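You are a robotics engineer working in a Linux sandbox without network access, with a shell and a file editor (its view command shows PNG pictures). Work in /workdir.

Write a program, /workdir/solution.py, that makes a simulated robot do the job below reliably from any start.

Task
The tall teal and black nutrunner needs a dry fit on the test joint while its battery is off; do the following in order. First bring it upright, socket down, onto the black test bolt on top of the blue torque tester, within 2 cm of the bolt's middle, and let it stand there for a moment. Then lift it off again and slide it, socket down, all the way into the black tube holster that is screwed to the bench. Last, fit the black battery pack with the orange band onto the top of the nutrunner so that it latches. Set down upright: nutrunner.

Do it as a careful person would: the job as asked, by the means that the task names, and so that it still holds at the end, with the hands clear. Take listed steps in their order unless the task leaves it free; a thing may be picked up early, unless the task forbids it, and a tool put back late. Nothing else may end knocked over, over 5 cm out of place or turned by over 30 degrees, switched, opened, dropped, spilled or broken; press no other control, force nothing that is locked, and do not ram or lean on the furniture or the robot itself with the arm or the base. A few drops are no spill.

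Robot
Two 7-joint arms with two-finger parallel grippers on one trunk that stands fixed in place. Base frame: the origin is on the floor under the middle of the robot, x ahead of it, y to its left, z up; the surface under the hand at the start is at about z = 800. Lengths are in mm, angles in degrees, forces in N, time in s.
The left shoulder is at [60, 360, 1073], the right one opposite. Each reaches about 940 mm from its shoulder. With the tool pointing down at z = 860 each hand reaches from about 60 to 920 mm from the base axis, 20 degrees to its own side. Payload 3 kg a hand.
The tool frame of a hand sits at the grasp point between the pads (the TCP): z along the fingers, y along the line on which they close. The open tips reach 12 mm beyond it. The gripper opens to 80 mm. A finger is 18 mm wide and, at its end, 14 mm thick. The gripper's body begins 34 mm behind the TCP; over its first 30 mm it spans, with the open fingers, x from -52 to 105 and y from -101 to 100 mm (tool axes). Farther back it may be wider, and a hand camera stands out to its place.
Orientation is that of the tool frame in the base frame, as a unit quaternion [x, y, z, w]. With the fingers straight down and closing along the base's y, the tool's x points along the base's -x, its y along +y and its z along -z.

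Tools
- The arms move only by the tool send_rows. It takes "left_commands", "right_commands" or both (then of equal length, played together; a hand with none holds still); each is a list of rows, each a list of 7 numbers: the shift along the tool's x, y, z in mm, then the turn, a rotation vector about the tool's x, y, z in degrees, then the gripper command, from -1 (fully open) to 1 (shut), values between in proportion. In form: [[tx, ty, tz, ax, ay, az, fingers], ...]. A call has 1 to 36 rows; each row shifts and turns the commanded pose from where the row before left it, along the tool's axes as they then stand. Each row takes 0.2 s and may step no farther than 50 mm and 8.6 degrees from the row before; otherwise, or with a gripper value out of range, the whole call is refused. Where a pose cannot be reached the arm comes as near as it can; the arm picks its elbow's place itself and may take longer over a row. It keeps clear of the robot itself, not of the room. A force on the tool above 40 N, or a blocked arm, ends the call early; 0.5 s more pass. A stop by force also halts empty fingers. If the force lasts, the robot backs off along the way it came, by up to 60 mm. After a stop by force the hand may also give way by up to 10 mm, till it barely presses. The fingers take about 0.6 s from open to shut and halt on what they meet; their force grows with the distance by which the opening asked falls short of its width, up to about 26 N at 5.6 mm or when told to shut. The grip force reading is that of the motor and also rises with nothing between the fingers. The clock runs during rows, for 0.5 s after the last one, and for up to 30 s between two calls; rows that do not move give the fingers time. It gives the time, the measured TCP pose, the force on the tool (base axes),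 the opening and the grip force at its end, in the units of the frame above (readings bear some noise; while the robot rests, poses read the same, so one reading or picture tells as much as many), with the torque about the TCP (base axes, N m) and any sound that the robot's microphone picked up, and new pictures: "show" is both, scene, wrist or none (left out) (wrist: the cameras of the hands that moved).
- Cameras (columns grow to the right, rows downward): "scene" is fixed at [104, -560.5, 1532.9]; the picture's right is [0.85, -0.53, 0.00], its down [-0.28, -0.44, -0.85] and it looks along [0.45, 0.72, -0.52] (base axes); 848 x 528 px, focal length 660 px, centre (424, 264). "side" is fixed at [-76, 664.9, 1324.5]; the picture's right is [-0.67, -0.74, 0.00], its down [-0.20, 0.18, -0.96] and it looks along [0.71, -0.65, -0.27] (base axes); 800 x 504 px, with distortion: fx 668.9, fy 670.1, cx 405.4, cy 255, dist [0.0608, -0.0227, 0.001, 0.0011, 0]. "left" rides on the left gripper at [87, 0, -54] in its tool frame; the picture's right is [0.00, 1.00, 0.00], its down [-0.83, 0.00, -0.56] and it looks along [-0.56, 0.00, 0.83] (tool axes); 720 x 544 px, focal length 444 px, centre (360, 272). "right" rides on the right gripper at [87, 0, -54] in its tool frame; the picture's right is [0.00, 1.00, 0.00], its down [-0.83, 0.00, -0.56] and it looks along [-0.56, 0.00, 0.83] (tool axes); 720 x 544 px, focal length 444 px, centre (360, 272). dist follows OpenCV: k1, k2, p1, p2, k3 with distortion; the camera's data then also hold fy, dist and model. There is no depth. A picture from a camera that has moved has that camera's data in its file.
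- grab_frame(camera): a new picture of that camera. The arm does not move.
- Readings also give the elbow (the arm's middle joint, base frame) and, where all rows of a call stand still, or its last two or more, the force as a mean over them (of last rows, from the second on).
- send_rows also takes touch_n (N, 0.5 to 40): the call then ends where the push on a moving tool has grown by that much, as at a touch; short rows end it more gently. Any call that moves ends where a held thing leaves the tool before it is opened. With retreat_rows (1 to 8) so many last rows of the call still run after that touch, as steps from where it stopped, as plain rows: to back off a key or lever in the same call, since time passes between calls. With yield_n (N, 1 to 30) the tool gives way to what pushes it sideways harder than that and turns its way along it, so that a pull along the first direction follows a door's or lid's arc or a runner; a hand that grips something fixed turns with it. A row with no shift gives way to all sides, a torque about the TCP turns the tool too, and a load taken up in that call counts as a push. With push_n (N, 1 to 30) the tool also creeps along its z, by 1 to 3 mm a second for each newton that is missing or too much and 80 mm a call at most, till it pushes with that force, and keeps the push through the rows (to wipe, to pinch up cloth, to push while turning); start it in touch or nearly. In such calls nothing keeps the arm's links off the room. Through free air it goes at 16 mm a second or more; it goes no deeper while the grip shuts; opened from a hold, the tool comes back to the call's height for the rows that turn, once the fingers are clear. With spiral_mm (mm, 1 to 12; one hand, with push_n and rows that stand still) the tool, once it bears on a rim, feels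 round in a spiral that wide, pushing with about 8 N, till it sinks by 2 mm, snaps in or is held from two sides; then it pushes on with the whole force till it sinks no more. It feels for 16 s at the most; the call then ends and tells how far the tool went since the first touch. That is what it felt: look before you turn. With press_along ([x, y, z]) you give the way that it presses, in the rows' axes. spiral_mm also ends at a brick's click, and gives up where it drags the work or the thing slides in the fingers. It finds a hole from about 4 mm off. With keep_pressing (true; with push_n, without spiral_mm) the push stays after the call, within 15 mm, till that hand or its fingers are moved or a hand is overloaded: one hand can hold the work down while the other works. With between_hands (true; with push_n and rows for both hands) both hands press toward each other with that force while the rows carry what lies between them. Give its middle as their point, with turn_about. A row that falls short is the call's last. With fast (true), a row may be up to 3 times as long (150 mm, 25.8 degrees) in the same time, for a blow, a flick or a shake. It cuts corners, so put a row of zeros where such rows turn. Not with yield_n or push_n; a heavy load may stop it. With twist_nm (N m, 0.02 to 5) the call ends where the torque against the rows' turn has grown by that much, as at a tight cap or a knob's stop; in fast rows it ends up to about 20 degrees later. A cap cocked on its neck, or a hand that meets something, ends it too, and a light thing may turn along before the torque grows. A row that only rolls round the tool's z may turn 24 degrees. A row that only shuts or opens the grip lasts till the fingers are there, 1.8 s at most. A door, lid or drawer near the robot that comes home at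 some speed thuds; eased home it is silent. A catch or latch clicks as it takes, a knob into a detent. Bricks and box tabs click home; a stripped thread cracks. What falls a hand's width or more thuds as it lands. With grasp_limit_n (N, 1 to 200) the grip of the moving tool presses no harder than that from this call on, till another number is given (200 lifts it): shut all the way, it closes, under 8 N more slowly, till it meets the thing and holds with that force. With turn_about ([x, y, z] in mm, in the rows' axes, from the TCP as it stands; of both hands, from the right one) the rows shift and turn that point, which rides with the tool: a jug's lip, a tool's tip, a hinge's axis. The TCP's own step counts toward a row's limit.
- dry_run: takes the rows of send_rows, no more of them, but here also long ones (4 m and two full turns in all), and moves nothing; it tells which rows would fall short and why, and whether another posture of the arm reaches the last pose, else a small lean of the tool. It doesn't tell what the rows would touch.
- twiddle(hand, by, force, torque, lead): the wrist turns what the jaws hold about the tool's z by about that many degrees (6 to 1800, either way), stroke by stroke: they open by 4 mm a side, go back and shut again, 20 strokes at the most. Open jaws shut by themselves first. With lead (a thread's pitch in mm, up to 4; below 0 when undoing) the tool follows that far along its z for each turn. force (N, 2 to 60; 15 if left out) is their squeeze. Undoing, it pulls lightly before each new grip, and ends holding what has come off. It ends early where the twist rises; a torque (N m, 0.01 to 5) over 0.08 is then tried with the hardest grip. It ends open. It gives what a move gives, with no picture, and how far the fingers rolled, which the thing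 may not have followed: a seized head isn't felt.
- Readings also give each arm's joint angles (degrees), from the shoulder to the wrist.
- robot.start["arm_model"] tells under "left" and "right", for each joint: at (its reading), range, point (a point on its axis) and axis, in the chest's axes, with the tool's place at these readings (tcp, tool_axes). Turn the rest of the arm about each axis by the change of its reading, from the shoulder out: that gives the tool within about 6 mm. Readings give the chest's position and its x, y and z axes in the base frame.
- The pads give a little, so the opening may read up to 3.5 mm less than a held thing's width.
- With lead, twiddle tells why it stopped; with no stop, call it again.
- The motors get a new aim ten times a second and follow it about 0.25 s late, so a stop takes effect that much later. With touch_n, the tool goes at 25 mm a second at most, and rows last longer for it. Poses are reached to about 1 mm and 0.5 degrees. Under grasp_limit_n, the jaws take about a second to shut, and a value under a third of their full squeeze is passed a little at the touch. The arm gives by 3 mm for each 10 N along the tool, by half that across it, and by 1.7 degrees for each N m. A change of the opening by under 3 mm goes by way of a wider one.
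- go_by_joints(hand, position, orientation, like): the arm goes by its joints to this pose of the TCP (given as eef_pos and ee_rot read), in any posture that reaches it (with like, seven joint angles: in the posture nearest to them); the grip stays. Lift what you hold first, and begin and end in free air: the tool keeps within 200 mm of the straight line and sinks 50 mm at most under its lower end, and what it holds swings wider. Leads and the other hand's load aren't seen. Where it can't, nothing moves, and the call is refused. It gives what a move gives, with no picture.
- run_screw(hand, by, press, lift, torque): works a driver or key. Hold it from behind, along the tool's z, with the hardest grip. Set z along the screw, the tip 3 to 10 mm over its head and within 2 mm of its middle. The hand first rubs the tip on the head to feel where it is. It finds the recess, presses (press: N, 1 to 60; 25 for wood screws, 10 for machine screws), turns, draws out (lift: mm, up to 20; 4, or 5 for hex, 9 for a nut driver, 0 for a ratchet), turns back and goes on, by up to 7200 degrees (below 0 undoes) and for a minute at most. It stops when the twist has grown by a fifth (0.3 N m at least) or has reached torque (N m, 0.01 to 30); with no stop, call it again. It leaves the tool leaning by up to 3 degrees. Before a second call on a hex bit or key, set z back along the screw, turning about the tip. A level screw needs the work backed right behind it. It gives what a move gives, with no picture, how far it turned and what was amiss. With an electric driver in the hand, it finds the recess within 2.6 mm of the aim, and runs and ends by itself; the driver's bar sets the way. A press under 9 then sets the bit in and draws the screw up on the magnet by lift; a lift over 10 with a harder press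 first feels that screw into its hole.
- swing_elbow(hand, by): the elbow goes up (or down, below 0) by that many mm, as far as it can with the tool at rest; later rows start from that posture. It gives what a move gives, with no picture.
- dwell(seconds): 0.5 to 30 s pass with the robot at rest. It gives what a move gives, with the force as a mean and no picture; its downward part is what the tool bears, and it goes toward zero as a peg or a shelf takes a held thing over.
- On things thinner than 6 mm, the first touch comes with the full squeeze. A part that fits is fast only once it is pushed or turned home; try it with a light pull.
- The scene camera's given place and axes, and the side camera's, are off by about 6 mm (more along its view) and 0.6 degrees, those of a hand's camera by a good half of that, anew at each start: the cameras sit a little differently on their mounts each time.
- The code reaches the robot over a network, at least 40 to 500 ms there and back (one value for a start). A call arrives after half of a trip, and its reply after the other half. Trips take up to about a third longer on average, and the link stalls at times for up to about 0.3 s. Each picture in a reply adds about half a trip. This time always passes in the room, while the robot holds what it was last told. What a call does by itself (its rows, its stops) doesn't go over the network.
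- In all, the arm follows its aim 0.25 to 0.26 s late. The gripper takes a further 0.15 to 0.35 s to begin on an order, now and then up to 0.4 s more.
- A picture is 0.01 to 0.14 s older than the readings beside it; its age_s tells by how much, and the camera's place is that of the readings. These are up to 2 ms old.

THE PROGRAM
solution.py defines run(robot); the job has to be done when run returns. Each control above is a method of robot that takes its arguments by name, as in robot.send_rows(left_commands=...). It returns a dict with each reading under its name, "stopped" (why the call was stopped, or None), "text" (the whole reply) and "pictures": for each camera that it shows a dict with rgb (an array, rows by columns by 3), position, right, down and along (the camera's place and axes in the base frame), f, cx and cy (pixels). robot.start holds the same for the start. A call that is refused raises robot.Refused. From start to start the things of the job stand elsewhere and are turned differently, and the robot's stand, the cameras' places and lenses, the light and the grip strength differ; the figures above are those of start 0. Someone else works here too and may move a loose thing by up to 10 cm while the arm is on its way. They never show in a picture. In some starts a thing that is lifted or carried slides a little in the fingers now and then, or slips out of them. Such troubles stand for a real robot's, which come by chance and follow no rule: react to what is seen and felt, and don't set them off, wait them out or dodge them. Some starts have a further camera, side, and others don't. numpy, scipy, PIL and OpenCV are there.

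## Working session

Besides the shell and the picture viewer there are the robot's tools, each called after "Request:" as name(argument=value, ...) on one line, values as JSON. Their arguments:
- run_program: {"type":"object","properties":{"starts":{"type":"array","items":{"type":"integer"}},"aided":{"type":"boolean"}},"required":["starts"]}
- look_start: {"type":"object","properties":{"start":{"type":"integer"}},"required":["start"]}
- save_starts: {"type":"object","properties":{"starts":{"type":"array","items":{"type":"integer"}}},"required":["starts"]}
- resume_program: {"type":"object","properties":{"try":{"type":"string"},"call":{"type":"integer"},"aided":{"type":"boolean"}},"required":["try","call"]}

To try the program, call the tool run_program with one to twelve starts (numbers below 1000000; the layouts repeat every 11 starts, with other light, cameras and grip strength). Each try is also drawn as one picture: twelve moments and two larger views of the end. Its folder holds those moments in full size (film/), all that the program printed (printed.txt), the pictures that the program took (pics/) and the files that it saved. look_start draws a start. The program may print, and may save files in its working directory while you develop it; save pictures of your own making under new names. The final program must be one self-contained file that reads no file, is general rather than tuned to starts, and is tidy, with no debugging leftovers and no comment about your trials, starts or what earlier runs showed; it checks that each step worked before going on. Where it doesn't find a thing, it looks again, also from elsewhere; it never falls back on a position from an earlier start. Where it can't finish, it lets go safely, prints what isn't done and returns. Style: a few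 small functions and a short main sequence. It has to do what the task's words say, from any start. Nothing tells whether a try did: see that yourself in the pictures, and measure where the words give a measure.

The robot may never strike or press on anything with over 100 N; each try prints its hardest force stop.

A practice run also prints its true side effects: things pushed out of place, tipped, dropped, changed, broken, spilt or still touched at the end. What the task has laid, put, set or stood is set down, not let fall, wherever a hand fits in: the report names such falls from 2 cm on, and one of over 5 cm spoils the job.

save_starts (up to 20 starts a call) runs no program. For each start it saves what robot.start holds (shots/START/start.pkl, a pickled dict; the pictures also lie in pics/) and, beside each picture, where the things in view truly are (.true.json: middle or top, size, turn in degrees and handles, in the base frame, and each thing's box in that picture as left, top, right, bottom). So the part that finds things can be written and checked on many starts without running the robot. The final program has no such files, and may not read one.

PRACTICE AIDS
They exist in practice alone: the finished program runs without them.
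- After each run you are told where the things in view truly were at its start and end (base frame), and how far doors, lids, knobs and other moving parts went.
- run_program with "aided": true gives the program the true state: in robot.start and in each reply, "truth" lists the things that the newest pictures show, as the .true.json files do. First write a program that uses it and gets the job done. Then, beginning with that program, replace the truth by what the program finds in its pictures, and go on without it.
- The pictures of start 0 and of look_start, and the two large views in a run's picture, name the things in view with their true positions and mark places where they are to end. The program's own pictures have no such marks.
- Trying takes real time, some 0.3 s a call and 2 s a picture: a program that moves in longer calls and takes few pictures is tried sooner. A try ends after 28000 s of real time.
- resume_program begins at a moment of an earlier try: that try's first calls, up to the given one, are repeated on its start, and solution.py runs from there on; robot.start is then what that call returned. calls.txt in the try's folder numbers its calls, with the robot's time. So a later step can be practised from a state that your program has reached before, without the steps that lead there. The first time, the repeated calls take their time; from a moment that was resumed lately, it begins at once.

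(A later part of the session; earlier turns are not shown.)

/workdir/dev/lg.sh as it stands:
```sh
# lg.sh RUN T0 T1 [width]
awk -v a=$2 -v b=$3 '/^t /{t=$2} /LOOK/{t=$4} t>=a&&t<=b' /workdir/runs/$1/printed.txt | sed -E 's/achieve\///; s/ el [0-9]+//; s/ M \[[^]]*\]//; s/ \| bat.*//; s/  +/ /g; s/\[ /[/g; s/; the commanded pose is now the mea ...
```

Request:
run_program(starts=[146,147,148,149,150,151,152,153,154,155,156], aided=true)

```text
start 146: the program ran to its end; ended at 459 s after 200 calls; force stops 0; side effects: none; picture: runs/072_start146/film.png
truly, at the start (base frame, mm): cordless nutrunner middle [489.0, 30.0, 940.0], turned 113.0 degrees; torque tester middle [730.0, 75.0, 826.0], turned -90.0 degrees; tool holster top [770.0, 220.0, 812.0], turned -90.0 degrees; direction switch middle [483.0, 59.0, 1062.0], slid to 0.0 (shut 0.0, open 12.0); nutrunner trigger middle [464.0, 19.0, 1000.0], slid to -0.0 (shut 0.0, open 6.0); battery pack middle [530.0, -150.0, 826.0], turned -90.0 degrees; left nest clamp middle [755.0, -319.0, 882.0], turned to 0.0 degrees (shut 0.0, open 100.0); flange bolt middle [695.0, -135.0, 826.0], turned -44.0 degrees; flange bolt middle [695.0, -90.0, 826.0], turned -67.0 degrees; alignment pin middle [695.0, -215.0, 827.0], turned -90.0 degrees; flange bolt middle [730.0, -135.0, 826.0], turned 25.0 degrees; alignment pin middle [695.0, -250.0, 827.0], turned -70.0 degrees; flange bolt middle [730.0, -90.0, 826.0], turned 2.0 degrees; flange bolt middle [695.0, -45.0, 826.0], turned -90.0 degrees; flange bolt middle [730.0, -45.0, 826.0], turned -21.0 degrees; bolt tray middle [730.0, -90.0, 818.0], turned -90.0 degrees
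truly, at the end (base frame, mm): cordless nutrunner middle [770.0, 221.0, 954.0], turned -24.0 degrees; torque tester middle [730.0, 75.0, 826.0], turned -90.0 degrees; tool holster top [770.0, 220.0, 812.0], turned -90.0 degrees; battery pack middle [771.0, 224.0, 1120.0], turned -24.0 degrees; direction switch middle [796.0, 206.0, 1077.0], slid to 0.3 (shut 0.0, open 12.0); nutrunner trigger middle [782.0, 247.0, 1014.0], slid to -0.0 (shut 0.0, open 6.0); left nest clamp middle [755.0, -319.0, 882.0], turned to 0.0 degrees (shut 0.0, open 100.0); seat pan middle [779.0, -560.0, 843.0], turned -90.0 degrees; pallet switch middle [725.0, 405.0, 882.0], turned to 0.0 degrees (shut 0.0, open 90.0); alignment pin middle [695.0, -250.0, 827.0], turned -70.0 degrees; emergency stop button middle [820.0, 390.0, 898.0], slid to 0.0 (shut 0.0, open 8.0); test bolt middle [750.0, 75.0, 856.0], turned to 1.1 degrees (shut 0.0, open 790.0); alignment pin middle [695.0, -215.0, 827.0], turned -90.0 degrees
truly, parts that move: direction switch slides from 0 (shut) to 12 (open) mm: 0 at the start, 0 to 0.3 on the way, 0.3 at the end; nutrunner trigger slides from 0 (shut) to 6 (open) mm: -0 at the start, -0 to -0 on the way, -0 at the end; left nest clamp turns from 0 (shut) to 100 (open) degrees: 0 at the start, 0 to 0 on the way, 0 at the end; test bolt turns from 0 (shut) to 790 (open) degrees: 0 at the start, 0 to 1.1 on the way, 1.1 at the end; pallet switch turns from 0 (shut) to 90 (open) degrees: 0 at the start, 0 to 0 on the way, 0 at the end; emergency stop button slides from 0 (shut) to 8 (open) mm: 0 at the start, 0 to 0 on the way, 0 at the end; scanner trigger slides from 0 (shut) to 4 (open) mm: -0 at the start, -0 to -0 on the way, -0 at the end; slide switch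 turns from 0 (shut) to 90 (open) degrees: 0 at the start, 0 to 0 on the way, 0 at the end
                                                                                                                                                                                                                                                                                                                                                                                                                                                                                                                                                                                                                                                                                                                                                                                                                                                                                                                                                                                                                                                                                                                                                                                                                                                                                                                                                                                                                                                                                                                                                                                                                                                                                                                                                                                                                                                                                                                                                                                                                                                                                                                                                                                                                                                                                                                                                                                                     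                                                                                                                                                                                      RETURNED

start 147: the program ran to its end; ended at 376 s after 145 calls; force stops 0; side effects: none; picture: runs/072_start147/film.png
truly, at the start (base frame, mm): cordless nutrunner middle [399.0, 296.0, 940.0], turned -179.0 degrees; torque tester middle [680.0, 125.0, 826.0], turned -90.0 degrees; tool holster top [720.0, 270.0, 812.0], turned -90.0 degrees; direction switch middle [369.0, 301.0, 1062.0], slid to 0.0 (shut 0.0, open 12.0); nutrunner trigger middle [399.0, 269.0, 1000.0], slid to -0.0 (shut 0.0, open 6.0); battery pack middle [480.0, -100.0, 826.0], turned -90.0 degrees; pallet switch middle [675.0, 455.0, 882.0], turned to 0.0 degrees (shut 0.0, open 90.0); flange bolt middle [645.0, -85.0, 826.0], turned -44.0 degrees; flange bolt middle [645.0, -40.0, 826.0], turned -67.0 degrees; slide switch middle [675.0, 545.0, 882.0], turned to 0.0 degrees (shut 0.0, open 90.0); flange bolt middle [645.0, 5.0, 826.0], turned -90.0 degrees; flange bolt middle [680.0, -85.0, 826.0], turned 25.0 degrees; flange bolt middle [680.0, -40.0, 826.0], turned 2.0 degrees; flange bolt middle [680.0, 5.0, 826.0], turned -21.0 degrees; left nest clamp middle [705.0, -270.0, 882.0], turned to 0.0 degrees (shut 0.0, open 100.0); clamp switch middle [675.0, 635.0, 882.0], turned to 0.0 degrees (shut 0.0, open 90.0)
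truly, at the end (base frame, mm): cordless nutrunner middle [720.0, 271.0, 954.0], turned -23.0 degrees; torque tester middle [680.0, 125.0, 826.0], turned -90.0 degrees; tool holster top [720.0, 270.0, 812.0], turned -90.0 degrees; battery pack middle [720.0, 273.0, 1120.0], turned -23.0 degrees; direction switch middle [745.0, 256.0, 1076.0], slid to 0.0 (shut 0.0, open 12.0); nutrunner trigger middle [731.0, 297.0, 1014.0], slid to -0.0 (shut 0.0, open 6.0); seat pan middle [729.0, -510.0, 843.0], turned -90.0 degrees; left nest clamp middle [705.0, -270.0, 882.0], turned to 0.0 degrees (shut 0.0, open 100.0); right nest clamp middle [705.0, -751.0, 882.0], turned to 0.0 degrees (shut 0.0, open 100.0); pallet switch middle [675.0, 455.0, 882.0], turned to 0.0 degrees (shut 0.0, open 90.0); emergency stop button middle [770.0, 440.0, 898.0], slid to 0.0 (shut 0.0, open 8.0); test bolt middle [700.0, 125.0, 856.0], turned to 0.0 degrees (shut 0.0, open 790.0); alignment pin middle [645.0, -200.0, 827.0], turned -70.0 degrees
truly, parts that move: direction switch slides from 0 (shut) to 12 (open) mm: 0 at the start, 0 to 0 on the way, 0 at the end; nutrunner trigger slides from 0 (shut) to 6 (open) mm: -0 at the start, -0 to -0 on the way, -0 at the end; pallet switch turns from 0 (shut) to 90 (open) degrees: 0 at the start, 0 to 0 on the way, 0 at the end; slide switch turns from 0 (shut) to 90 (open) degrees: 0 at the start, 0 to 0 on the way, 0 at the end; left nest clamp turns from 0 (shut) to 100 (open) degrees: 0 at the start, 0 to 0 on the way, 0 at the end; clamp switch turns from 0 (shut) to 90 (open) degrees: 0 at the start, 0 to 0 on the way, 0 at the end; right nest clamp turns from 0 (shut) to 100 (open) degrees: 0 at the start, 0 to 0 on the way, 0 at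 the end; test bolt turns from 0 (shut) to 790 (open) degrees: 0 at the start, 0 to 0 on the way, 0 at the end
                                                                                                                                                                                                                                                                                                                                                                                                                                                                                                                                                                                                                                                                                                                                                                                                                                                                                                                                                                                                                                                                                                                                                                                                                                                                                                                                                                                                                                                                                                                                                                                                                                                                                                                                                                                                                                                                                                                                                                                                                                                                                                                                                                                                                                                                                                                                                                                 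                                                                                                                                                                                                          RETURNED

start 148: the program ran to its end; ended at 384 s after 148 calls; force stops 0; side effects: none; picture: runs/072_start148/film.png
truly, at the start (base frame, mm): cordless nutrunner middle [582.0, 83.0, 940.0], turned 170.0 degrees; torque tester middle [730.0, 125.0, 826.0], turned -90.0 degrees; tool holster top [770.0, 270.0, 812.0], turned -90.0 degrees; direction switch middle [554.0, 94.0, 1062.0], slid to 0.0 (shut 0.0, open 12.0); nutrunner trigger middle [577.0, 56.0, 1000.0], slid to -0.0 (shut 0.0, open 6.0); battery pack middle [530.0, -100.0, 826.0], turned -90.0 degrees; left nest clamp middle [755.0, -270.0, 882.0], turned to 0.0 degrees (shut 0.0, open 100.0)
truly, at the end (base frame, mm): cordless nutrunner middle [770.0, 271.0, 955.0], turned -23.0 degrees; torque tester middle [730.0, 125.0, 826.0], turned -90.0 degrees; tool holster top [770.0, 270.0, 812.0], turned -90.0 degrees; battery pack middle [770.0, 273.0, 1121.0], turned -23.0 degrees; direction switch middle [795.0, 256.0, 1077.0], slid to 0.1 (shut 0.0, open 12.0); nutrunner trigger middle [781.0, 297.0, 1014.0], slid to -0.0 (shut 0.0, open 6.0); seat pan middle [779.0, -510.0, 843.0], turned -90.0 degrees; left nest clamp middle [755.0, -270.0, 882.0], turned to 0.0 degrees (shut 0.0, open 100.0); pallet switch middle [725.0, 455.0, 882.0], turned to 0.0 degrees (shut 0.0, open 90.0); right nest clamp middle [755.0, -751.0, 882.0], turned to 0.0 degrees (shut 0.0, open 100.0); emergency stop button middle [820.0, 440.0, 898.0], slid to 0.0 (shut 0.0, open 8.0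); test bolt middle [750.0, 125.0, 856.0], turned to 0.0 degrees (shut 0.0, open 790.0); alignment pin middle [695.0, -200.0, 827.0], turned -70.0 degrees
truly, parts that move: direction switch slides from 0 (shut) to 12 (open) mm: 0 at the start, 0 to 0.1 on the way, 0.1 at the end; nutrunner trigger slides from 0 (shut) to 6 (open) mm: -0 at the start, -0 to -0 on the way, -0 at the end; left nest clamp turns from 0 (shut) to 100 (open) degrees: 0 at the start, 0 to 0 on the way, 0 at the end; right nest clamp turns from 0 (shut) to 100 (open) degrees: 0 at the start, 0 to 0 on the way, 0 at the end; test bolt turns from 0 (shut) to 790 (open) degrees: 0 at the start, 0 to 0 on the way, 0 at the end; pallet switch turns from 0 (shut) to 90 (open) degrees: 0 at the start, 0 to 0 on the way, 0 at the end; emergency stop button slides from 0 (shut) to 8 (open) mm: 0 at the start, 0 to 0 on the way, 0 at the end; scanner trigger slides from 0 (shut) to 4 (open) mm: -0 at the start, -0 to -0 on the way, -0 at the end
                                                                                                                                                                                                                                                                                                                                                                                                                                                                                                                                                                                                                                                                                                                                                                                                                                                                                                                                                                                                                                                                                                                                                                                                                                                                                                                                                                                                                        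                                                                                                                                                                                                                                                                                                                                                                                                                                                                                                                                                                                                                                                                                                                                                                                                                                                                                                                                                                                                                                                                                                                                                                   RETURNED

start 149: the program ran to its end; ended at 436 s after 166 calls; force stops 0; side effects: none; picture: runs/072_start149/film.png
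truly, at the start (base frame, mm): cordless nutrunner middle [490.0, -26.0, 940.0], turned 139.0 degrees; torque tester middle [680.0, 25.0, 826.0], turned -90.0 degrees; tool holster top [720.0, 170.0, 812.0], turned -90.0 degrees; direction switch middle [471.0, -2.0, 1062.0], slid to 0.0 (shut 0.0, open 12.0); nutrunner trigger middle [472.0, -47.0, 1000.0], slid to -0.0 (shut 0.0, open 6.0); emergency stop button middle [770.0, 340.0, 898.0], slid to 0.0 (shut 0.0, open 8.0); pallet switch middle [675.0, 355.0, 882.0], turned to 0.0 degrees (shut 0.0, open 90.0); test bolt middle [700.0, 25.0, 856.0], turned to 0.0 degrees (shut 0.0, open 790.0); slide switch middle [675.0, 445.0, 882.0], turned to 0.0 degrees (shut 0.0, open 90.0)
truly, at the end (base frame, mm): cordless nutrunner middle [720.0, 171.0, 955.0], turned -27.0 degrees; torque tester middle [680.0, 25.0, 826.0], turned -90.0 degrees; tool holster top [720.0, 170.0, 812.0], turned -90.0 degrees; battery pack middle [721.0, 174.0, 1121.0], turned -27.0 degrees; direction switch middle [744.0, 154.0, 1077.0], slid to 0.0 (shut 0.0, open 12.0); nutrunner trigger middle [733.0, 196.0, 1014.0], slid to -0.0 (shut 0.0, open 6.0); seat pan middle [729.0, -610.0, 843.0], turned -90.0 degrees; alignment pin middle [645.0, -300.0, 827.0], turned -70.0 degrees; pallet switch middle [675.0, 355.0, 882.0], turned to 0.0 degrees (shut 0.0, open 90.0); emergency stop button middle [770.0, 340.0, 898.0], slid to 0.0 (shut 0.0, open 8.0); test bolt middle [700.0, 25.0, 856.0], turned to 0.0 degrees (shut 0.0, open 790.0); flange bolt middle [645.0, -185.0, 826.0], turned -44.0 degrees; flange bolt middle [680.0, -185.0, 826.0], turned 25.0 degrees
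truly, parts that move: direction switch slides from 0 (shut) to 12 (open) mm: 0 at the start, 0 to 0 on the way, 0 at the end; nutrunner trigger slides from 0 (shut) to 6 (open) mm: -0 at the start, -0 to -0 on the way, -0 at the end; emergency stop button slides from 0 (shut) to 8 (open) mm: 0 at the start, 0 to 0 on the way, 0 at the end; pallet switch turns from 0 (shut) to 90 (open) degrees: 0 at the start, 0 to 0 on the way, 0 at the end; test bolt turns from 0 (shut) to 790 (open) degrees: 0 at the start, 0 to 0 on the way, 0 at the end; slide switch turns from 0 (shut) to 90 (open) degrees: 0 at the start, 0 to 0 on the way, 0 at the end; left nest clamp turns from 0 (shut) to 100 (open) degrees: 0 at the start, 0 to 0 on the way, 0 at the end; scanner trigger slides from 0 (shut) to 4 (open) mm: -0 at the start, -0 to -0 on the way, -0 at the end
                                                                                                                                                                                                                                                                                                                                                                                                                                                                                                                                                                                                                                                                                                                                                                                                                                                                                                                                                                                                                                                                                                                                                                                                                                                                                                                                                                                                                                                                                                                                                                                            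                                                                                                                                                                                                                                                                                                                                                                                                                                                                                                                                                                                                                                                                                                                                                                                                                                                                                                                                                                                               RETURNED

start 150: the program ran to its end; ended at 396 s after 157 calls; force stops 0; side effects: none; picture: runs/072_start150/film.png
truly, at the start (base frame, mm): cordless nutrunner middle [444.0, 192.0, 940.0], turned -100.0 degrees; torque tester middle [680.0, 75.0, 826.0], turned -90.0 degrees; tool holster top [720.0, 220.0, 812.0], turned -90.0 degrees; direction switch middle [433.0, 164.0, 1062.0], slid to 0.0 (shut 0.0, open 12.0); nutrunner trigger middle [471.0, 187.0, 1000.0], slid to -0.0 (shut 0.0, open 6.0); flange bolt middle [645.0, -135.0, 826.0], turned -44.0 degrees; left nest clamp middle [705.0, -319.0, 882.0], turned to 0.0 degrees (shut 0.0, open 100.0); flange bolt middle [680.0, -135.0, 826.0], turned 25.0 degrees; flange bolt middle [645.0, -90.0, 826.0], turned -67.0 degrees;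 flange bolt middle [680.0, -90.0, 826.0], turned 2.0 degrees; flange bolt middle [645.0, -45.0, 826.0], turned -90.0 degrees; flange bolt middle [715.0, -90.0, 826.0], turned 71.0 degrees; flange bolt middle [680.0, -45.0, 826.0], turned -21.0 degrees; flange bolt middle [715.0, -45.0, 826.0], turned 48.0 degrees; alignment pin middle [645.0, -215.0, 827.0], turned -90.0 degrees; bolt tray middle [680.0, -90.0, 818.0], turned -90.0 degrees
truly, at the end (base frame, mm): cordless nutrunner middle [721.0, 221.0, 955.0], turned -23.0 degrees; torque tester middle [680.0, 75.0, 826.0], turned -90.0 degrees; tool holster top [720.0, 220.0, 812.0], turned -90.0 degrees; battery pack middle [722.0, 223.0, 1121.0], turned -24.0 degrees; direction switch middle [746.0, 205.0, 1077.0], slid to 0.0 (shut 0.0, open 12.0); nutrunner trigger middle [732.0, 247.0, 1015.0], slid to -0.0 (shut 0.0, open 6.0); left nest clamp middle [705.0, -319.0, 882.0], turned to 0.0 degrees (shut 0.0, open 100.0); seat pan middle [729.0, -560.0, 843.0], turned -90.0 degrees; alignment pin middle [645.0, -250.0, 827.0], turned -70.0 degrees; pallet switch middle [675.0, 405.0, 882.0], turned to 0.0 degrees (shut 0.0, open 90.0); alignment pin middle [645.0, -215.0, 827.0], turned -90.0 degrees; emergency stop button middle [770.0, 390.0, 898.0], slid to 0.0 (shut 0.0, open 8.0); test bolt middle [700.0, 75.0, 856.0], turned to 0.0 degrees (shut 0.0, open 790.0); right nest clamp middle [705.0, -801.0, 882.0], turned to 0.0 degrees (shut 0.0, open 100.0)
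truly, parts that move: direction switch slides from 0 (shut) to 12 (open) mm: 0 at the start, 0 to 0.1 on the way, 0 at the end; nutrunner trigger slides from 0 (shut) to 6 (open) mm: -0 at the start, -0 to -0 on the way, -0 at the end; left nest clamp turns from 0 (shut) to 100 (open) degrees: 0 at the start, 0 to 0 on the way, 0 at the end; right nest clamp turns from 0 (shut) to 100 (open) degrees: 0 at the start, 0 to 0 on the way, 0 at the end; test bolt turns from 0 (shut) to 790 (open) degrees: 0 at the start, 0 to 0 on the way, 0 at the end; pallet switch turns from 0 (shut) to 90 (open) degrees: 0 at the start, 0 to 0 on the way, 0 at the end; emergency stop button slides from 0 (shut) to 8 (open) mm: 0 at the start, 0 to 0 on the way, 0 at the end; scanner trigger slides from 0 (shut) to 4 (open) mm: -0 at the start, -0 to -0 on the way, -0 at the end
                                                                                                                                                                                                                                                                                                                                                                                                                                                                                                                                                                                                                                                                                                                                                                                                                                                                                                                                                                                                                                                                                                                                                                                                                                                                                                                                                                                                                                                                                                                                                                                     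                                                                                                                                                                                                                                                                                                                                                                                                                                                                                                                                                                                                                                                                                                                                                                                                                                                                                                                                                                                                      RETURNED

start 151: the program ran to its end; ended at 496 s after 166 calls; force stops 0; side effects: none; picture: runs/072_start151/film.png
truly, at the start (base frame, mm): cordless nutrunner middle [450.0, -23.0, 940.0], turned 119.0 degrees; torque tester middle [680.0, 75.0, 826.0], turned -90.0 degrees; tool holster top [720.0, 220.0, 812.0], turned -90.0 degrees; nutrunner trigger middle [426.0, -36.0, 1000.0], slid to -0.0 (shut 0.0, open 6.0)
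truly, at the end (base frame, mm): cordless nutrunner middle [720.0, 221.0, 954.0], turned -23.0 degrees; torque tester middle [680.0, 75.0, 826.0], turned -90.0 degrees; tool holster top [720.0, 220.0, 812.0], turned -90.0 degrees; battery pack middle [719.0, 223.0, 1120.0], turned 158.0 degrees; nutrunner trigger middle [730.0, 247.0, 1014.0], slid to -0.0 (shut 0.0, open 6.0); left nest clamp middle [705.0, -319.0, 882.0], turned to 0.0 degrees (shut 0.0, open 100.0); seat pan middle [729.0, -560.0, 843.0], turned -90.0 degrees; alignment pin middle [645.0, -250.0, 827.0], turned -70.0 degrees; pallet switch middle [675.0, 405.0, 882.0], turned to 0.0 degrees (shut 0.0, open 90.0); alignment pin middle [645.0, -215.0, 827.0], turned -90.0 degrees; emergency stop button middle [770.0, 390.0, 898.0], slid to 0.0 (shut 0.0, open 8.0); test bolt middle [700.0, 75.0, 856.0], turned to 0.0 degrees (shut 0.0, open 790.0)
truly, parts that move: nutrunner trigger slides from 0 (shut) to 6 (open) mm: -0 at the start, -0 to -0 on the way, -0 at the end; left nest clamp turns from 0 (shut) to 100 (open) degrees: 0 at the start, 0 to 0 on the way, 0 at the end; direction switch slides from 0 (shut) to 12 (open) mm: 0 at the start, 0 to 0.2 on the way, 0.2 at the end; test bolt turns from 0 (shut) to 790 (open) degrees: 0 at the start, 0 to 0 on the way, 0 at the end; pallet switch turns from 0 (shut) to 90 (open) degrees: 0 at the start, 0 to 0 on the way, 0 at the end; emergency stop button slides from 0 (shut) to 8 (open) mm: 0 at the start, 0 to 0 on the way, 0 at the end; scanner trigger slides from 0 (shut) to 4 (open) mm: -0 at the start, -0 to -0 on the way, -0 at the end; slide switch turns from 0 (shut) to 90 (open) degrees: 0 at the start, 0 to 0 on the way, 0 at the end
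                                                                                                                                                                                                                                                                                                                                                                                                                                                                                                                                                                                                                                                                                                                                                                                                                                                                                                                                                                                                                                                                                                                                                                                                                                                                                                                                                                                                                                                                                                                                                                                                                                                                                                                                                                                                                                                                                                                                                                                                                                                                                                                                                                                                                                                                                                                                                                                                                                                                                                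                                                                                           RETURNED

start 152: the program ran to its end; ended at 352 s after 147 calls; force stops 0; side effects: none; picture: runs/072_start152/film.png
truly, at the start (base frame, mm): cordless nutrunner middle [543.0, 344.0, 940.0], turned -151.0 degrees; torque tester middle [730.0, 125.0, 826.0], turned -90.0 degrees; tool holster top [770.0, 270.0, 812.0], turned -90.0 degrees; direction switch middle [514.0, 335.0, 1062.0], slid to 0.0 (shut 0.0, open 12.0); nutrunner trigger middle [556.0, 320.0, 1000.0], slid to -0.0 (shut 0.0, open 6.0); battery pack middle [530.0, -100.0, 826.0], turned -90.0 degrees; flange bolt middle [695.0, 5.0, 826.0], turned -90.0 degrees; flange bolt middle [695.0, -40.0, 826.0], turned -67.0 degrees; flange bolt middle [695.0, -85.0, 826.0], turned -44.0 degrees; flange bolt middle [730.0, 5.0, 826.0], turned -21.0 degrees; flange bolt middle [730.0, -40.0, 826.0], turned 2.0 degrees; test bolt middle [750.0, 125.0, 856.0], turned to 0.0 degrees (shut 0.0, open 790.0); flange bolt middle [730.0, -85.0, 826.0], turned 25.0 degrees; bolt tray middle [730.0, -40.0, 818.0], turned -90.0 degrees; flange bolt middle [765.0, 5.0, 826.0], turned 48.0 degrees; flange bolt middle [765.0, -40.0, 826.0], turned 71.0 degrees
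truly, at the end (base frame, mm): cordless nutrunner middle [771.0, 271.0, 955.0], turned -23.0 degrees; torque tester middle [730.0, 125.0, 826.0], turned -90.0 degrees; tool holster top [770.0, 270.0, 812.0], turned -90.0 degrees; battery pack middle [772.0, 274.0, 1121.0], turned -23.0 degrees; direction switch middle [796.0, 256.0, 1077.0], slid to 0.0 (shut 0.0, open 12.0); nutrunner trigger middle [781.0, 297.0, 1014.0], slid to -0.0 (shut 0.0, open 6.0); seat pan middle [779.0, -510.0, 843.0], turned -90.0 degrees; left nest clamp middle [755.0, -270.0, 882.0], turned to 0.0 degrees (shut 0.0, open 100.0); pallet switch middle [725.0, 455.0, 882.0], turned to 0.0 degrees (shut 0.0, open 90.0); right nest clamp middle [755.0, -751.0, 882.0], turned to 0.0 degrees (shut 0.0, open 100.0); emergency stop button middle [820.0, 440.0, 898.0], slid to 0.0 (shut 0.0, open 8.0); test bolt middle [750.0, 125.0, 856.0], turned to -0.0 degrees (shut 0.0, open 790.0); alignment pin middle [695.0, -200.0, 827.0], turned -70.0 degrees
truly, parts that move: direction switch slides from 0 (shut) to 12 (open) mm: 0 at the start, 0 to 0 on the way, 0 at the end; nutrunner trigger slides from 0 (shut) to 6 (open) mm: -0 at the start, -0 to -0 on the way, -0 at the end; test bolt turns from 0 (shut) to 790 (open) degrees: 0 at the start, 0 to 0 on the way, -0 at the end; left nest clamp turns from 0 (shut) to 100 (open) degrees: 0 at the start, 0 to 0 on the way, 0 at the end; right nest clamp turns from 0 (shut) to 100 (open) degrees: 0 at the start, 0 to 0 on the way, 0 at the end; pallet switch turns from 0 (shut) to 90 (open) degrees: 0 at the start, 0 to 0 on the way, 0 at the end; emergency stop button slides from 0 (shut) to 8 (open) mm: 0 at the start, 0 to 0 on the way, 0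 at the end; scanner trigger slides from 0 (shut) to 4 (open) mm: -0 at the start, -0 to -0 on the way, -0 at the end
                                                                                                                                                                                                                                                                                                                                                                                                                                                                                                                                                                                                                                                                                                                                                                                                                                                                                                                                                                                                                                                                                                                                                                                                                                                                                                                                                                                                                                                                                                                                                                                                                                                                                                                                                                                                                                                                                                                                                                                                                                                                                                                                                                                                                                                                                                                                                                          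                                                                                                                                                                                                                 RETURNED

start 153: the program ran to its end; ended at 1018 s after 231 calls; force stops 0; side effects: none; picture: runs/072_start153/film.png
truly, at the start (base frame, mm): cordless nutrunner middle [586.0, 94.0, 940.0], turned -107.0 degrees; torque tester middle [680.0, 75.0, 826.0], turned -90.0 degrees; tool holster top [720.0, 220.0, 812.0], turned -90.0 degrees; direction switch middle [572.0, 67.0, 1062.0], slid to 0.0 (shut 0.0, open 12.0); nutrunner trigger middle [612.0, 86.0, 1000.0], slid to -0.0 (shut 0.0, open 6.0); pallet switch middle [675.0, 405.0, 882.0], turned to 0.0 degrees (shut 0.0, open 90.0); emergency stop button middle [770.0, 390.0, 898.0], slid to 0.0 (shut 0.0, open 8.0); slide switch middle [675.0, 495.0, 882.0], turned to 0.0 degrees (shut 0.0, open 90.0)
truly, at the end (base frame, mm): cordless nutrunner middle [785.0, -56.0, 859.0], turned 44.0 degrees; torque tester middle [680.0, 75.0, 826.0], turned -90.0 degrees; tool holster top [720.0, 220.0, 812.0], turned -90.0 degrees; left nest clamp middle [705.0, -320.0, 882.0], turned to 0.0 degrees (shut 0.0, open 100.0); seat pan middle [729.0, -560.0, 843.0], turned -90.0 degrees; alignment pin middle [645.0, -250.0, 827.0], turned -70.0 degrees; alignment pin middle [645.0, -215.0, 827.0], turned -90.0 degrees; right nest clamp middle [705.0, -801.0, 882.0], turned to 0.0 degrees (shut 0.0, open 100.0)
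truly, parts that move: direction switch slides from 0 (shut) to 12 (open) mm: 0 at the start, 0 to 0.1 on the way, 0.1 at the end; nutrunner trigger slides from 0 (shut) to 6 (open) mm: -0 at the start, -0 to -0 on the way, -0 at the end; pallet switch turns from 0 (shut) to 90 (open) degrees: 0 at the start, 0 to 0 on the way, 0 at the end; emergency stop button slides from 0 (shut) to 8 (open) mm: 0 at the start, 0 to 0 on the way, 0 at the end; slide switch turns from 0 (shut) to 90 (open) degrees: 0 at the start, 0 to 0 on the way, 0 at the end; left nest clamp turns from 0 (shut) to 100 (open) degrees: 0 at the start, 0 to 0 on the way, 0 at the end; right nest clamp turns from 0 (shut) to 100 (open) degrees: 0 at the start, 0 to 0 on the way, 0 at the end; test bolt turns from 0 (shut) to 790 (open) degrees: 0 at the start, 0 to 0 on the way, 0 at the end
                                                                                                                                                                                                                                                                                                                                                                                                                                                                                                                                                                                                                                                                                                                                                                                                                                                                                                                                                                                                                                                                                                                                                                                                                                                                                                                                                                                                                                                                                                                                                                                     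                                                                                                                                                                                                                                                                                                                                                                                                                                                                                                                                                                                                                                                                                                                                                                                                                                                                                                                                                                                                      RETURNED

start 154: the program ran to its end; ended at 443 s after 174 calls; force stops 0; side effects: none; picture: runs/072_start154/film.png
truly, at the start (base frame, mm): cordless nutrunner middle [418.0, 140.0, 940.0], turned -103.0 degrees; torque tester middle [680.0, 75.0, 826.0], turned -90.0 degrees; tool holster top [720.0, 220.0, 812.0], turned -90.0 degrees; direction switch middle [405.0, 113.0, 1062.0], slid to 0.0 (shut 0.0, open 12.0); nutrunner trigger middle [444.0, 134.0, 1000.0], slid to -0.0 (shut 0.0, open 6.0)
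truly, at the end (base frame, mm): cordless nutrunner middle [721.0, 221.0, 955.0], turned -25.0 degrees; torque tester middle [680.0, 75.0, 826.0], turned -90.0 degrees; tool holster top [720.0, 220.0, 812.0], turned -90.0 degrees; battery pack middle [722.0, 224.0, 1121.0], turned -24.0 degrees; direction switch middle [746.0, 205.0, 1077.0], slid to 0.4 (shut 0.0, open 12.0); nutrunner trigger middle [732.0, 247.0, 1015.0], slid to -0.0 (shut 0.0, open 6.0); left nest clamp middle [705.0, -319.0, 882.0], turned to 0.0 degrees (shut 0.0, open 100.0); seat pan middle [729.0, -560.0, 843.0], turned -90.0 degrees; alignment pin middle [645.0, -250.0, 827.0], turned -70.0 degrees; pallet switch middle [675.0, 405.0, 882.0], turned to 0.0 degrees (shut 0.0, open 90.0); alignment pin middle [645.0, -215.0, 827.0], turned -90.0 degrees; emergency stop button middle [770.0, 390.0, 898.0], slid to 0.0 (shut 0.0, open 8.0); test bolt middle [700.0, 75.0, 856.0], turned to -0.0 degrees (shut 0.0, open 790.0)
truly, parts that move: direction switch slides from 0 (shut) to 12 (open) mm: 0 at the start, 0 to 0.4 on the way, 0.4 at the end; nutrunner trigger slides from 0 (shut) to 6 (open) mm: -0 at the start, -0 to -0 on the way, -0 at the end; left nest clamp turns from 0 (shut) to 100 (open) degrees: 0 at the start, 0 to 0 on the way, 0 at the end; right nest clamp turns from 0 (shut) to 100 (open) degrees: 0 at the start, 0 to 0 on the way, 0 at the end; test bolt turns from 0 (shut) to 790 (open) degrees: 0 at the start, 0 to 0 on the way, -0 at the end; pallet switch turns from 0 (shut) to 90 (open) degrees: 0 at the start, 0 to 0 on the way, 0 at the end; emergency stop button slides from 0 (shut) to 8 (open) mm: 0 at the start, 0 to 0 on the way, 0 at the end; scanner trigger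 slides from 0 (shut) to 4 (open) mm: -0 at the start, -0 to -0 on the way, -0 at the end
                                                                                                                                                                                                                                                                                                                                                                                                                                                                                                                                                                                                                                                                                                                                                                                                                                                                                                                                                                                                                                                                                                                                                                                                                                                                                                                                                                                                                                                                                                                                                                                                                                                                                                                                                                                                                                                                                                                                                                                                                                                                                                                                                                                                                                                                                                                                                                                                      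                                                                                                                                                                                     RETURNED

start 155: the program ran to its end; ended at 392 s after 167 calls; force stops 0; side effects: none; picture: runs/072_start155/film.png
truly, at the start (base frame, mm): cordless nutrunner middle [606.0, 155.0, 940.0], turned -34.0 degrees; torque tester middle [680.0, 125.0, 826.0], turned -90.0 degrees; tool holster top [720.0, 270.0, 812.0], turned -90.0 degrees; direction switch middle [627.0, 134.0, 1062.0], slid to 0.0 (shut 0.0, open 12.0); nutrunner trigger middle [621.0, 177.0, 1000.0], slid to -0.0 (shut 0.0, open 6.0); pallet switch middle [675.0, 455.0, 882.0], turned to 0.0 degrees (shut 0.0, open 90.0); slide switch middle [675.0, 545.0, 882.0], turned to 0.0 degrees (shut 0.0, open 90.0); emergency stop button middle [770.0, 440.0, 898.0], slid to 0.0 (shut 0.0, open 8.0)
truly, at the end (base frame, mm): cordless nutrunner middle [721.0, 271.0, 954.0], turned -22.0 degrees; torque tester middle [680.0, 125.0, 826.0], turned -90.0 degrees; tool holster top [720.0, 270.0, 812.0], turned -90.0 degrees; battery pack middle [722.0, 273.0, 1120.0], turned -22.0 degrees; direction switch middle [747.0, 256.0, 1076.0], slid to 0.0 (shut 0.0, open 12.0); nutrunner trigger middle [731.0, 297.0, 1014.0], slid to -0.0 (shut 0.0, open 6.0); seat pan middle [729.0, -510.0, 843.0], turned -90.0 degrees; left nest clamp middle [705.0, -270.0, 882.0], turned to 0.0 degrees (shut 0.0, open 100.0); right nest clamp middle [705.0, -751.0, 882.0], turned to 0.0 degrees (shut 0.0, open 100.0); pallet switch middle [675.0, 455.0, 882.0], turned to 0.0 degrees (shut 0.0, open 90.0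); emergency stop button middle [770.0, 440.0, 898.0], slid to 0.0 (shut 0.0, open 8.0); test bolt middle [700.0, 125.0, 856.0], turned to -0.0 degrees (shut 0.0, open 790.0); alignment pin middle [645.0, -200.0, 827.0], turned -70.0 degrees
truly, parts that move: direction switch slides from 0 (shut) to 12 (open) mm: 0 at the start, 0 to 0.2 on the way, 0 at the end; nutrunner trigger slides from 0 (shut) to 6 (open) mm: -0 at the start, -0 to -0 on the way, -0 at the end; pallet switch turns from 0 (shut) to 90 (open) degrees: 0 at the start, 0 to 0 on the way, 0 at the end; slide switch turns from 0 (shut) to 90 (open) degrees: 0 at the start, 0 to 0 on the way, 0 at the end; emergency stop button slides from 0 (shut) to 8 (open) mm: 0 at the start, 0 to 0 on the way, 0 at the end; left nest clamp turns from 0 (shut) to 100 (open) degrees: 0 at the start, 0 to 0 on the way, 0 at the end; right nest clamp turns from 0 (shut) to 100 (open) degrees: 0 at the start, 0 to 0 on the way, 0 at the end; test bolt turns from 0 (shut) to 790 (open) degrees: 0 at the start, 0 to 0 on the way, -0 at the end
                                                                                                                                                                                                                                                                                                                                                                                                                                                                                                                                                                                                                                                                                                                                                                                                                                                                                                                                                                                                                                                                                                                                                                                                                                                                                                                                    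                                                                                                                                                                                                                                                                                                                                                                                                                                                                                                                                                                                                                                                                                                                                                                                                                                                                                                                                                                                                                                                                                                                                                                                                                                                       RETURNED

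start 156: the program ran to its end; ended at 599 s after 257 calls; force stops 0; side effects: none; picture: runs/072_start156/film.png
truly, at the start (base frame, mm): cordless nutrunner middle [357.0, 190.0, 940.0], turned 133.0 degrees; torque tester middle [630.0, 75.0, 826.0], turned -90.0 degrees; tool holster top [670.0, 220.0, 812.0], turned -90.0 degrees; direction switch middle [341.0, 216.0, 1062.0], slid to 0.0 (shut 0.0, open 12.0); nutrunner trigger middle [337.0, 172.0, 1000.0], slid to -0.0 (shut 0.0, open 6.0); pallet switch middle [625.0, 405.0, 882.0], turned to 0.0 degrees (shut 0.0, open 90.0); slide switch middle [625.0, 495.0, 882.0], turned to 0.0 degrees (shut 0.0, open 90.0)
truly, at the end (base frame, mm): cordless nutrunner middle [671.0, 220.0, 955.0], turned -21.0 degrees; torque tester middle [630.0, 75.0, 826.0], turned -90.0 degrees; tool holster top [670.0, 220.0, 812.0], turned -90.0 degrees; battery pack middle [673.0, 221.0, 1121.0], turned -21.0 degrees; direction switch middle [698.0, 204.0, 1077.0], slid to 0.4 (shut 0.0, open 12.0); nutrunner trigger middle [682.0, 245.0, 1015.0], slid to -0.0 (shut 0.0, open 6.0); left nest clamp middle [655.0, -320.0, 882.0], turned to 0.0 degrees (shut 0.0, open 100.0); seat pan middle [679.0, -560.0, 843.0], turned -90.0 degrees; alignment pin middle [595.0, -250.0, 827.0], turned -70.0 degrees; pallet switch middle [625.0, 405.0, 882.0], turned to 0.0 degrees (shut 0.0, open 90.0); alignment pin middle [595.0, -215.0, 827.0], turned -90.0 degrees; right nest clamp middle [655.0, -801.0, 882.0], turned to 0.0 degrees (shut 0.0, open 100.0); test bolt middle [650.0, 75.0, 856.0], turned to 0.0 degrees (shut 0.0, open 790.0); emergency stop button middle [720.0, 390.0, 898.0], slid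 to 0.0 (shut 0.0, open 8.0)
truly, parts that move: direction switch slides from 0 (shut) to 12 (open) mm: 0 at the start, 0 to 0.4 on the way, 0.4 at the end; nutrunner trigger slides from 0 (shut) to 6 (open) mm: -0 at the start, -0 to -0 on the way, -0 at the end; pallet switch turns from 0 (shut) to 90 (open) degrees: 0 at the start, 0 to 0 on the way, 0 at the end; slide switch turns from 0 (shut) to 90 (open) degrees: 0 at the start, 0 to 0 on the way, 0 at the end; left nest clamp turns from 0 (shut) to 100 (open) degrees: 0 at the start, 0 to 0 on the way, 0 at the end; right nest clamp turns from 0 (shut) to 100 (open) degrees: 0 at the start, 0 to 0 on the way, 0 at the end; test bolt turns from 0 (shut) to 790 (open) degrees: 0 at the start, 0 to 0 on the way, 0 at the end; emergency stop button slides from 0 (shut) to 8 (open) mm: 0 at the start, 0 to 0 on the way, 0 at the end
                                                                                                                                                                                                                                                                                                                                                                                                                                                                                                                                                                                                                                                                                                                                                                                                                                                                                                                                                                                                                                                                                                                                                                                                                                                                                                                                                                                                                                                                                                                                                        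                                                                                                                                                                                                                                                                                                                                                                                                                                                                                                                                                                                                                                                                                                                                                                                                                                                                                                                                                                                                                                   RETURNED
```

```bash
cd /workdir; python dev/brief.py 072 500
```

```text
== 072_start146 RETURNED ['458.7'] hold62 p0 p6 p0 p0 hold61 p-6 p0 hold49 SNAP
== 072_start147 RETURNED ['376.0'] hold62 p-1 hold62 p-5 p-2 hold49 SNAP
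== 072_start148 RETURNED ['384.1'] hold62 p0 hold61 p-1 p0 hold50 SNAP
== 072_start149 RETURNED ['435.6'] hold62 p-1 p0 hold62 p-6 p0 hold49 SNAP
== 072_start150 RETURNED ['396.3'] hold62 p6 p6 p6 p0 hold62 p-1 p0 hold49 SNAP
== 072_start151 RETURNED ['495.4'] hold62 p0 hold61 p-4 p-1 hold49 SLIP fit_battery/carry_over/carr [358s #27] battery slipped out of the left hand. hold50 SNAP
== 072_start152 RETURNED ['352.0'] hold62 p0 hold62 p-1 p0 hold49 SNAP
== 072_start153 RETURNED ['1017.7'] hold61 p5 p-1 hold0. [209s #16] N could not be grasped where it was seen. [272s #22] N is not to be seen. [343s #28] N is not to be seen. [419s #34] N is not to be seen. [492s #40] N is not to be seen. [566s #46] N is not to be seen. [640s #52] N is not to be seen. [713s #58] N is not to be seen. [785s #64] N is not to be seen. [859s #70] N is not to be seen. [933s #76] N is not to be seen. [1005s #82] N is not to be seen. [1017s #82] Not done: slide the N into the holster. [1017s #82] Not done:
== 072_start154 RETURNED ['443.3'] hold61 p7 p0 hold62 p-1 p1 hold49 SLIP fit_battery/carry_over/carr [324s #29] battery slipped out of the left hand. hold49 SNAP
== 072_start155 RETURNED ['392.1'] hold62 p6 p0 hold62 p33 p33 p33 p-1 p-1 hold49 SNAP
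== 072_start156 RETURNED ['599.1'] hold61 SLIP dry_fit/bring/carry/move [91s #7] N slipped out of the left hand. down hold61 SLIP dry_fit/lift_nutrunner/brin [189s #13] N slipped out of the left hand. down hold61 p6 p0 hold61 p-1 p0 hold50 SNAP
```

```bash
cd /workdir; sh dev/lg.sh 072_start153 150 215 230; ls runs/072_start153 runs/072_start153/pics | head -80
```

```text
t 152.9 dry_fit/stand_on_bolt/stands_free/open/part/wait [700.1 73.3 1112.8] yaw -31 F [0.1 -0.1 -0.3] gap 67.1 0.0 | other F [0.9 0.1 -0.3] gap 57.8 [26 29 4 102 138 48 -151]
t 155.4 dry_fit/stand_on_bolt/stands_free/open/part/wait [700.1 73.3 1112.8] yaw -31 F [-0.1 -0.1 -0.1] gap 73.7 0.1 | other F [-0.4 0.6 -1.4] gap 57.8 [26 29 4 102 138 48 -151]
 LOOK 12 t 156.6 stand_on_bolt/stands_free/see_at | cor [700.0, 75.0, 995.0] -31.0 0
 near 0.85 0 [700.3 75. 853. ] yaw -30.8 tilt 0.1
t 159.0 dry_fit/withdraw/part/wait [700.1 73.2 1041.7] yaw 59 F [-0.1 -0.1 0.1] gap 79.8 0.0 [25 29 4 102 138 48 -152]
t 162.4 dry_fit/withdraw/shift/move [643.7 -18.9 1041.7] yaw 59 F [-0.2 -0.2 -0.2] gap 79.8 0.0 [20 16 2 123 135 58 -153]
t 164.7 dry_fit/leave_standing/withdraw [560.4 -480.5 1130. ] yaw 15 F [0.1 0.8 0.5] gap 79.8 0.1 [-2 -20 -21 150 129 49 -150]
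t 166.7 dry_fit/step_off/part/wait [699.9 73.2 1112.5] yaw -31 F [-0.1 -0.2 -0.1] gap 80.1 0.1 
t 168.2 dry_fit/leave_standing/step_off [700.1 73.1 1116.4] yaw -31 F [-0.1 -0.1 0.1] gap 80.1 0.1 
 LOOK 13 t 169.3 dry_fit/leave_standing/see_at | cor [700.0, 75.0, 995.0] -31.0 0
 near 0.88 0 [699.7 74.9 853.1] yaw -30.9 tilt 0.1
t 171.2 dry_fit/leave_standing/move [701.5 76.9 1116.5] yaw -31 F [-0.2 -0.2 0.3] gap 80.1 0.1 
t 173.0 dry_fit/rise/part/wait [701.5 76.8 1116.4] yaw -31 F [-0.1 -0.1 -0.2] gap 80.1 0.0 
t 176.9 leave_standing/rise/move [700.5 76.8 1169. ] yaw -31 F [-0.1 -0.3 -0. ] gap 80.1 0.0 
 LOOK 14 t 181.9 dry_fit/see_at | cor [700.0, 75.0, 995.0] -31.0 0
 near 0.84 0 [699.9 74.7 853. ] yaw -31.0 tilt 0.1
t 184.9 holster/take_hold/reach_for/move [701.1 76.3 1170.6] yaw -31 F [0. -0. -0.2] gap 80.1 0.1 
 LOOK 15 t 186.0 lift_nutrunner/take_hold/reach_for | cor [700.0, 75.0, 995.0] -31.0 0
 fit nutrunner 0.85 0.48 [699.9 74.9 853.1] yaw -31.2 tilt 0.1
t 189.1 holster/take_hold/reach_for/move [699.9 77.3 1170. ] yaw -31 F [0.3 -0.1 -0.1] gap 80.1 0.1 
t 191.9 holster/take_hold/reach_for/move [700.7 75.4 1168.8] yaw -31 F [-0.1 0. -0.2] gap 80.1 0.1 
 LOOK 16 t 193.0 lift_nutrunner/take_hold/reach_for | cor [700.0, 75.0, 995.0] -31.0 0
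 fit nutrunner 0.84 0.45 [699.8 74.8 853. ] yaw -31.0 tilt 0.1
t 196.1 holster/take_hold/reach_for/move [700.4 77.3 1168.8] yaw -31 F [0.3 -0.1 0.3] gap 80.1 0.0 
t 200.2 holster/take_hold/reach_for/move [700.4 75.3 1112.6] yaw -31 F [0.3 0.1 0. ] gap 80.1 0.0 
t 202.7 holster/lift_nutrunner/reach_for/hold/wait [700.4 75.2 1112.5] yaw -31 F [0.1 -0.1 -0.1] gap 0.0 16.6 
t 205.6 holster/lift_nutrunner/rise/part/wait [700.4 75.2 1112.5] yaw -31 F [-0. 0. 0.1] gap 79.7 0.0 
t 209.7 holster/take_hold/rise/move [701.3 76.5 1169.7] yaw -31 F [-0.1 0.2 0.2] gap 79.7 0.0 
Trouble: the nutrunner could not be grasped where it was seen.
t 211.4 rise/part/wait [701.3 76.5 1169.7] yaw -31 F [0.2 0.1 -0.1] gap 79.7 0.1 
t 214.1 clear_hand/rise/move [701.3 76.2 1170.5] yaw -31 F [-0.1 0. 0.1] gap 79.7 0.1 
runs/072_start153:
calls.txt
film
film.png
pics
printed.txt
shot_000.pkl
shot_001.pkl
shot_002.pkl
shot_003.pkl
shot_004.pkl
shot_005.pkl
shot_006.pkl
shot_007.pkl
shot_008.pkl
shot_009.pkl
shot_010.pkl
shot_011.pkl
shot_012.pkl
shot_013.pkl
shot_014.pkl
shot_015.pkl
shot_016.pkl
shot_017.pkl
shot_018.pkl
shot_019.pkl
shot_020.pkl
shot_021.pkl
shot_022.pkl
shot_023.pkl
shot_024.pkl
shot_025.pkl
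shot_026.pkl
shot_027.pkl
shot_028.pkl
shot_029.pkl
shot_030.pkl
shot_031.pkl
shot_032.pkl
shot_033.pkl
shot_034.pkl
shot_035.pkl
shot_036.pkl
shot_037.pkl
shot_038.pkl
shot_039.pkl
shot_040.pkl
shot_041.pkl
shot_042.pkl
shot_043.pkl
shot_044.pkl
shot_045.pkl
shot_046.pkl
shot_047.pkl
shot_048.pkl
shot_049.pkl
shot_050.pkl
shot_051.pkl
shot_052.pkl
shot_053.pkl
shot_054.pkl
shot_055.pkl
shot_056.pkl
shot_057.pkl
shot_058.pkl
shot_059.pkl
shot_060.pkl
shot_061.pkl
shot_062.pkl
shot_063.pkl
shot_064.pkl
shot_065.pkl
shot_066.pkl
shot_067.pkl
shot_068.pkl
shot_069.pkl
shot_070.pkl
shot_071.pkl
shot_072.pkl
shot_073.pkl
```

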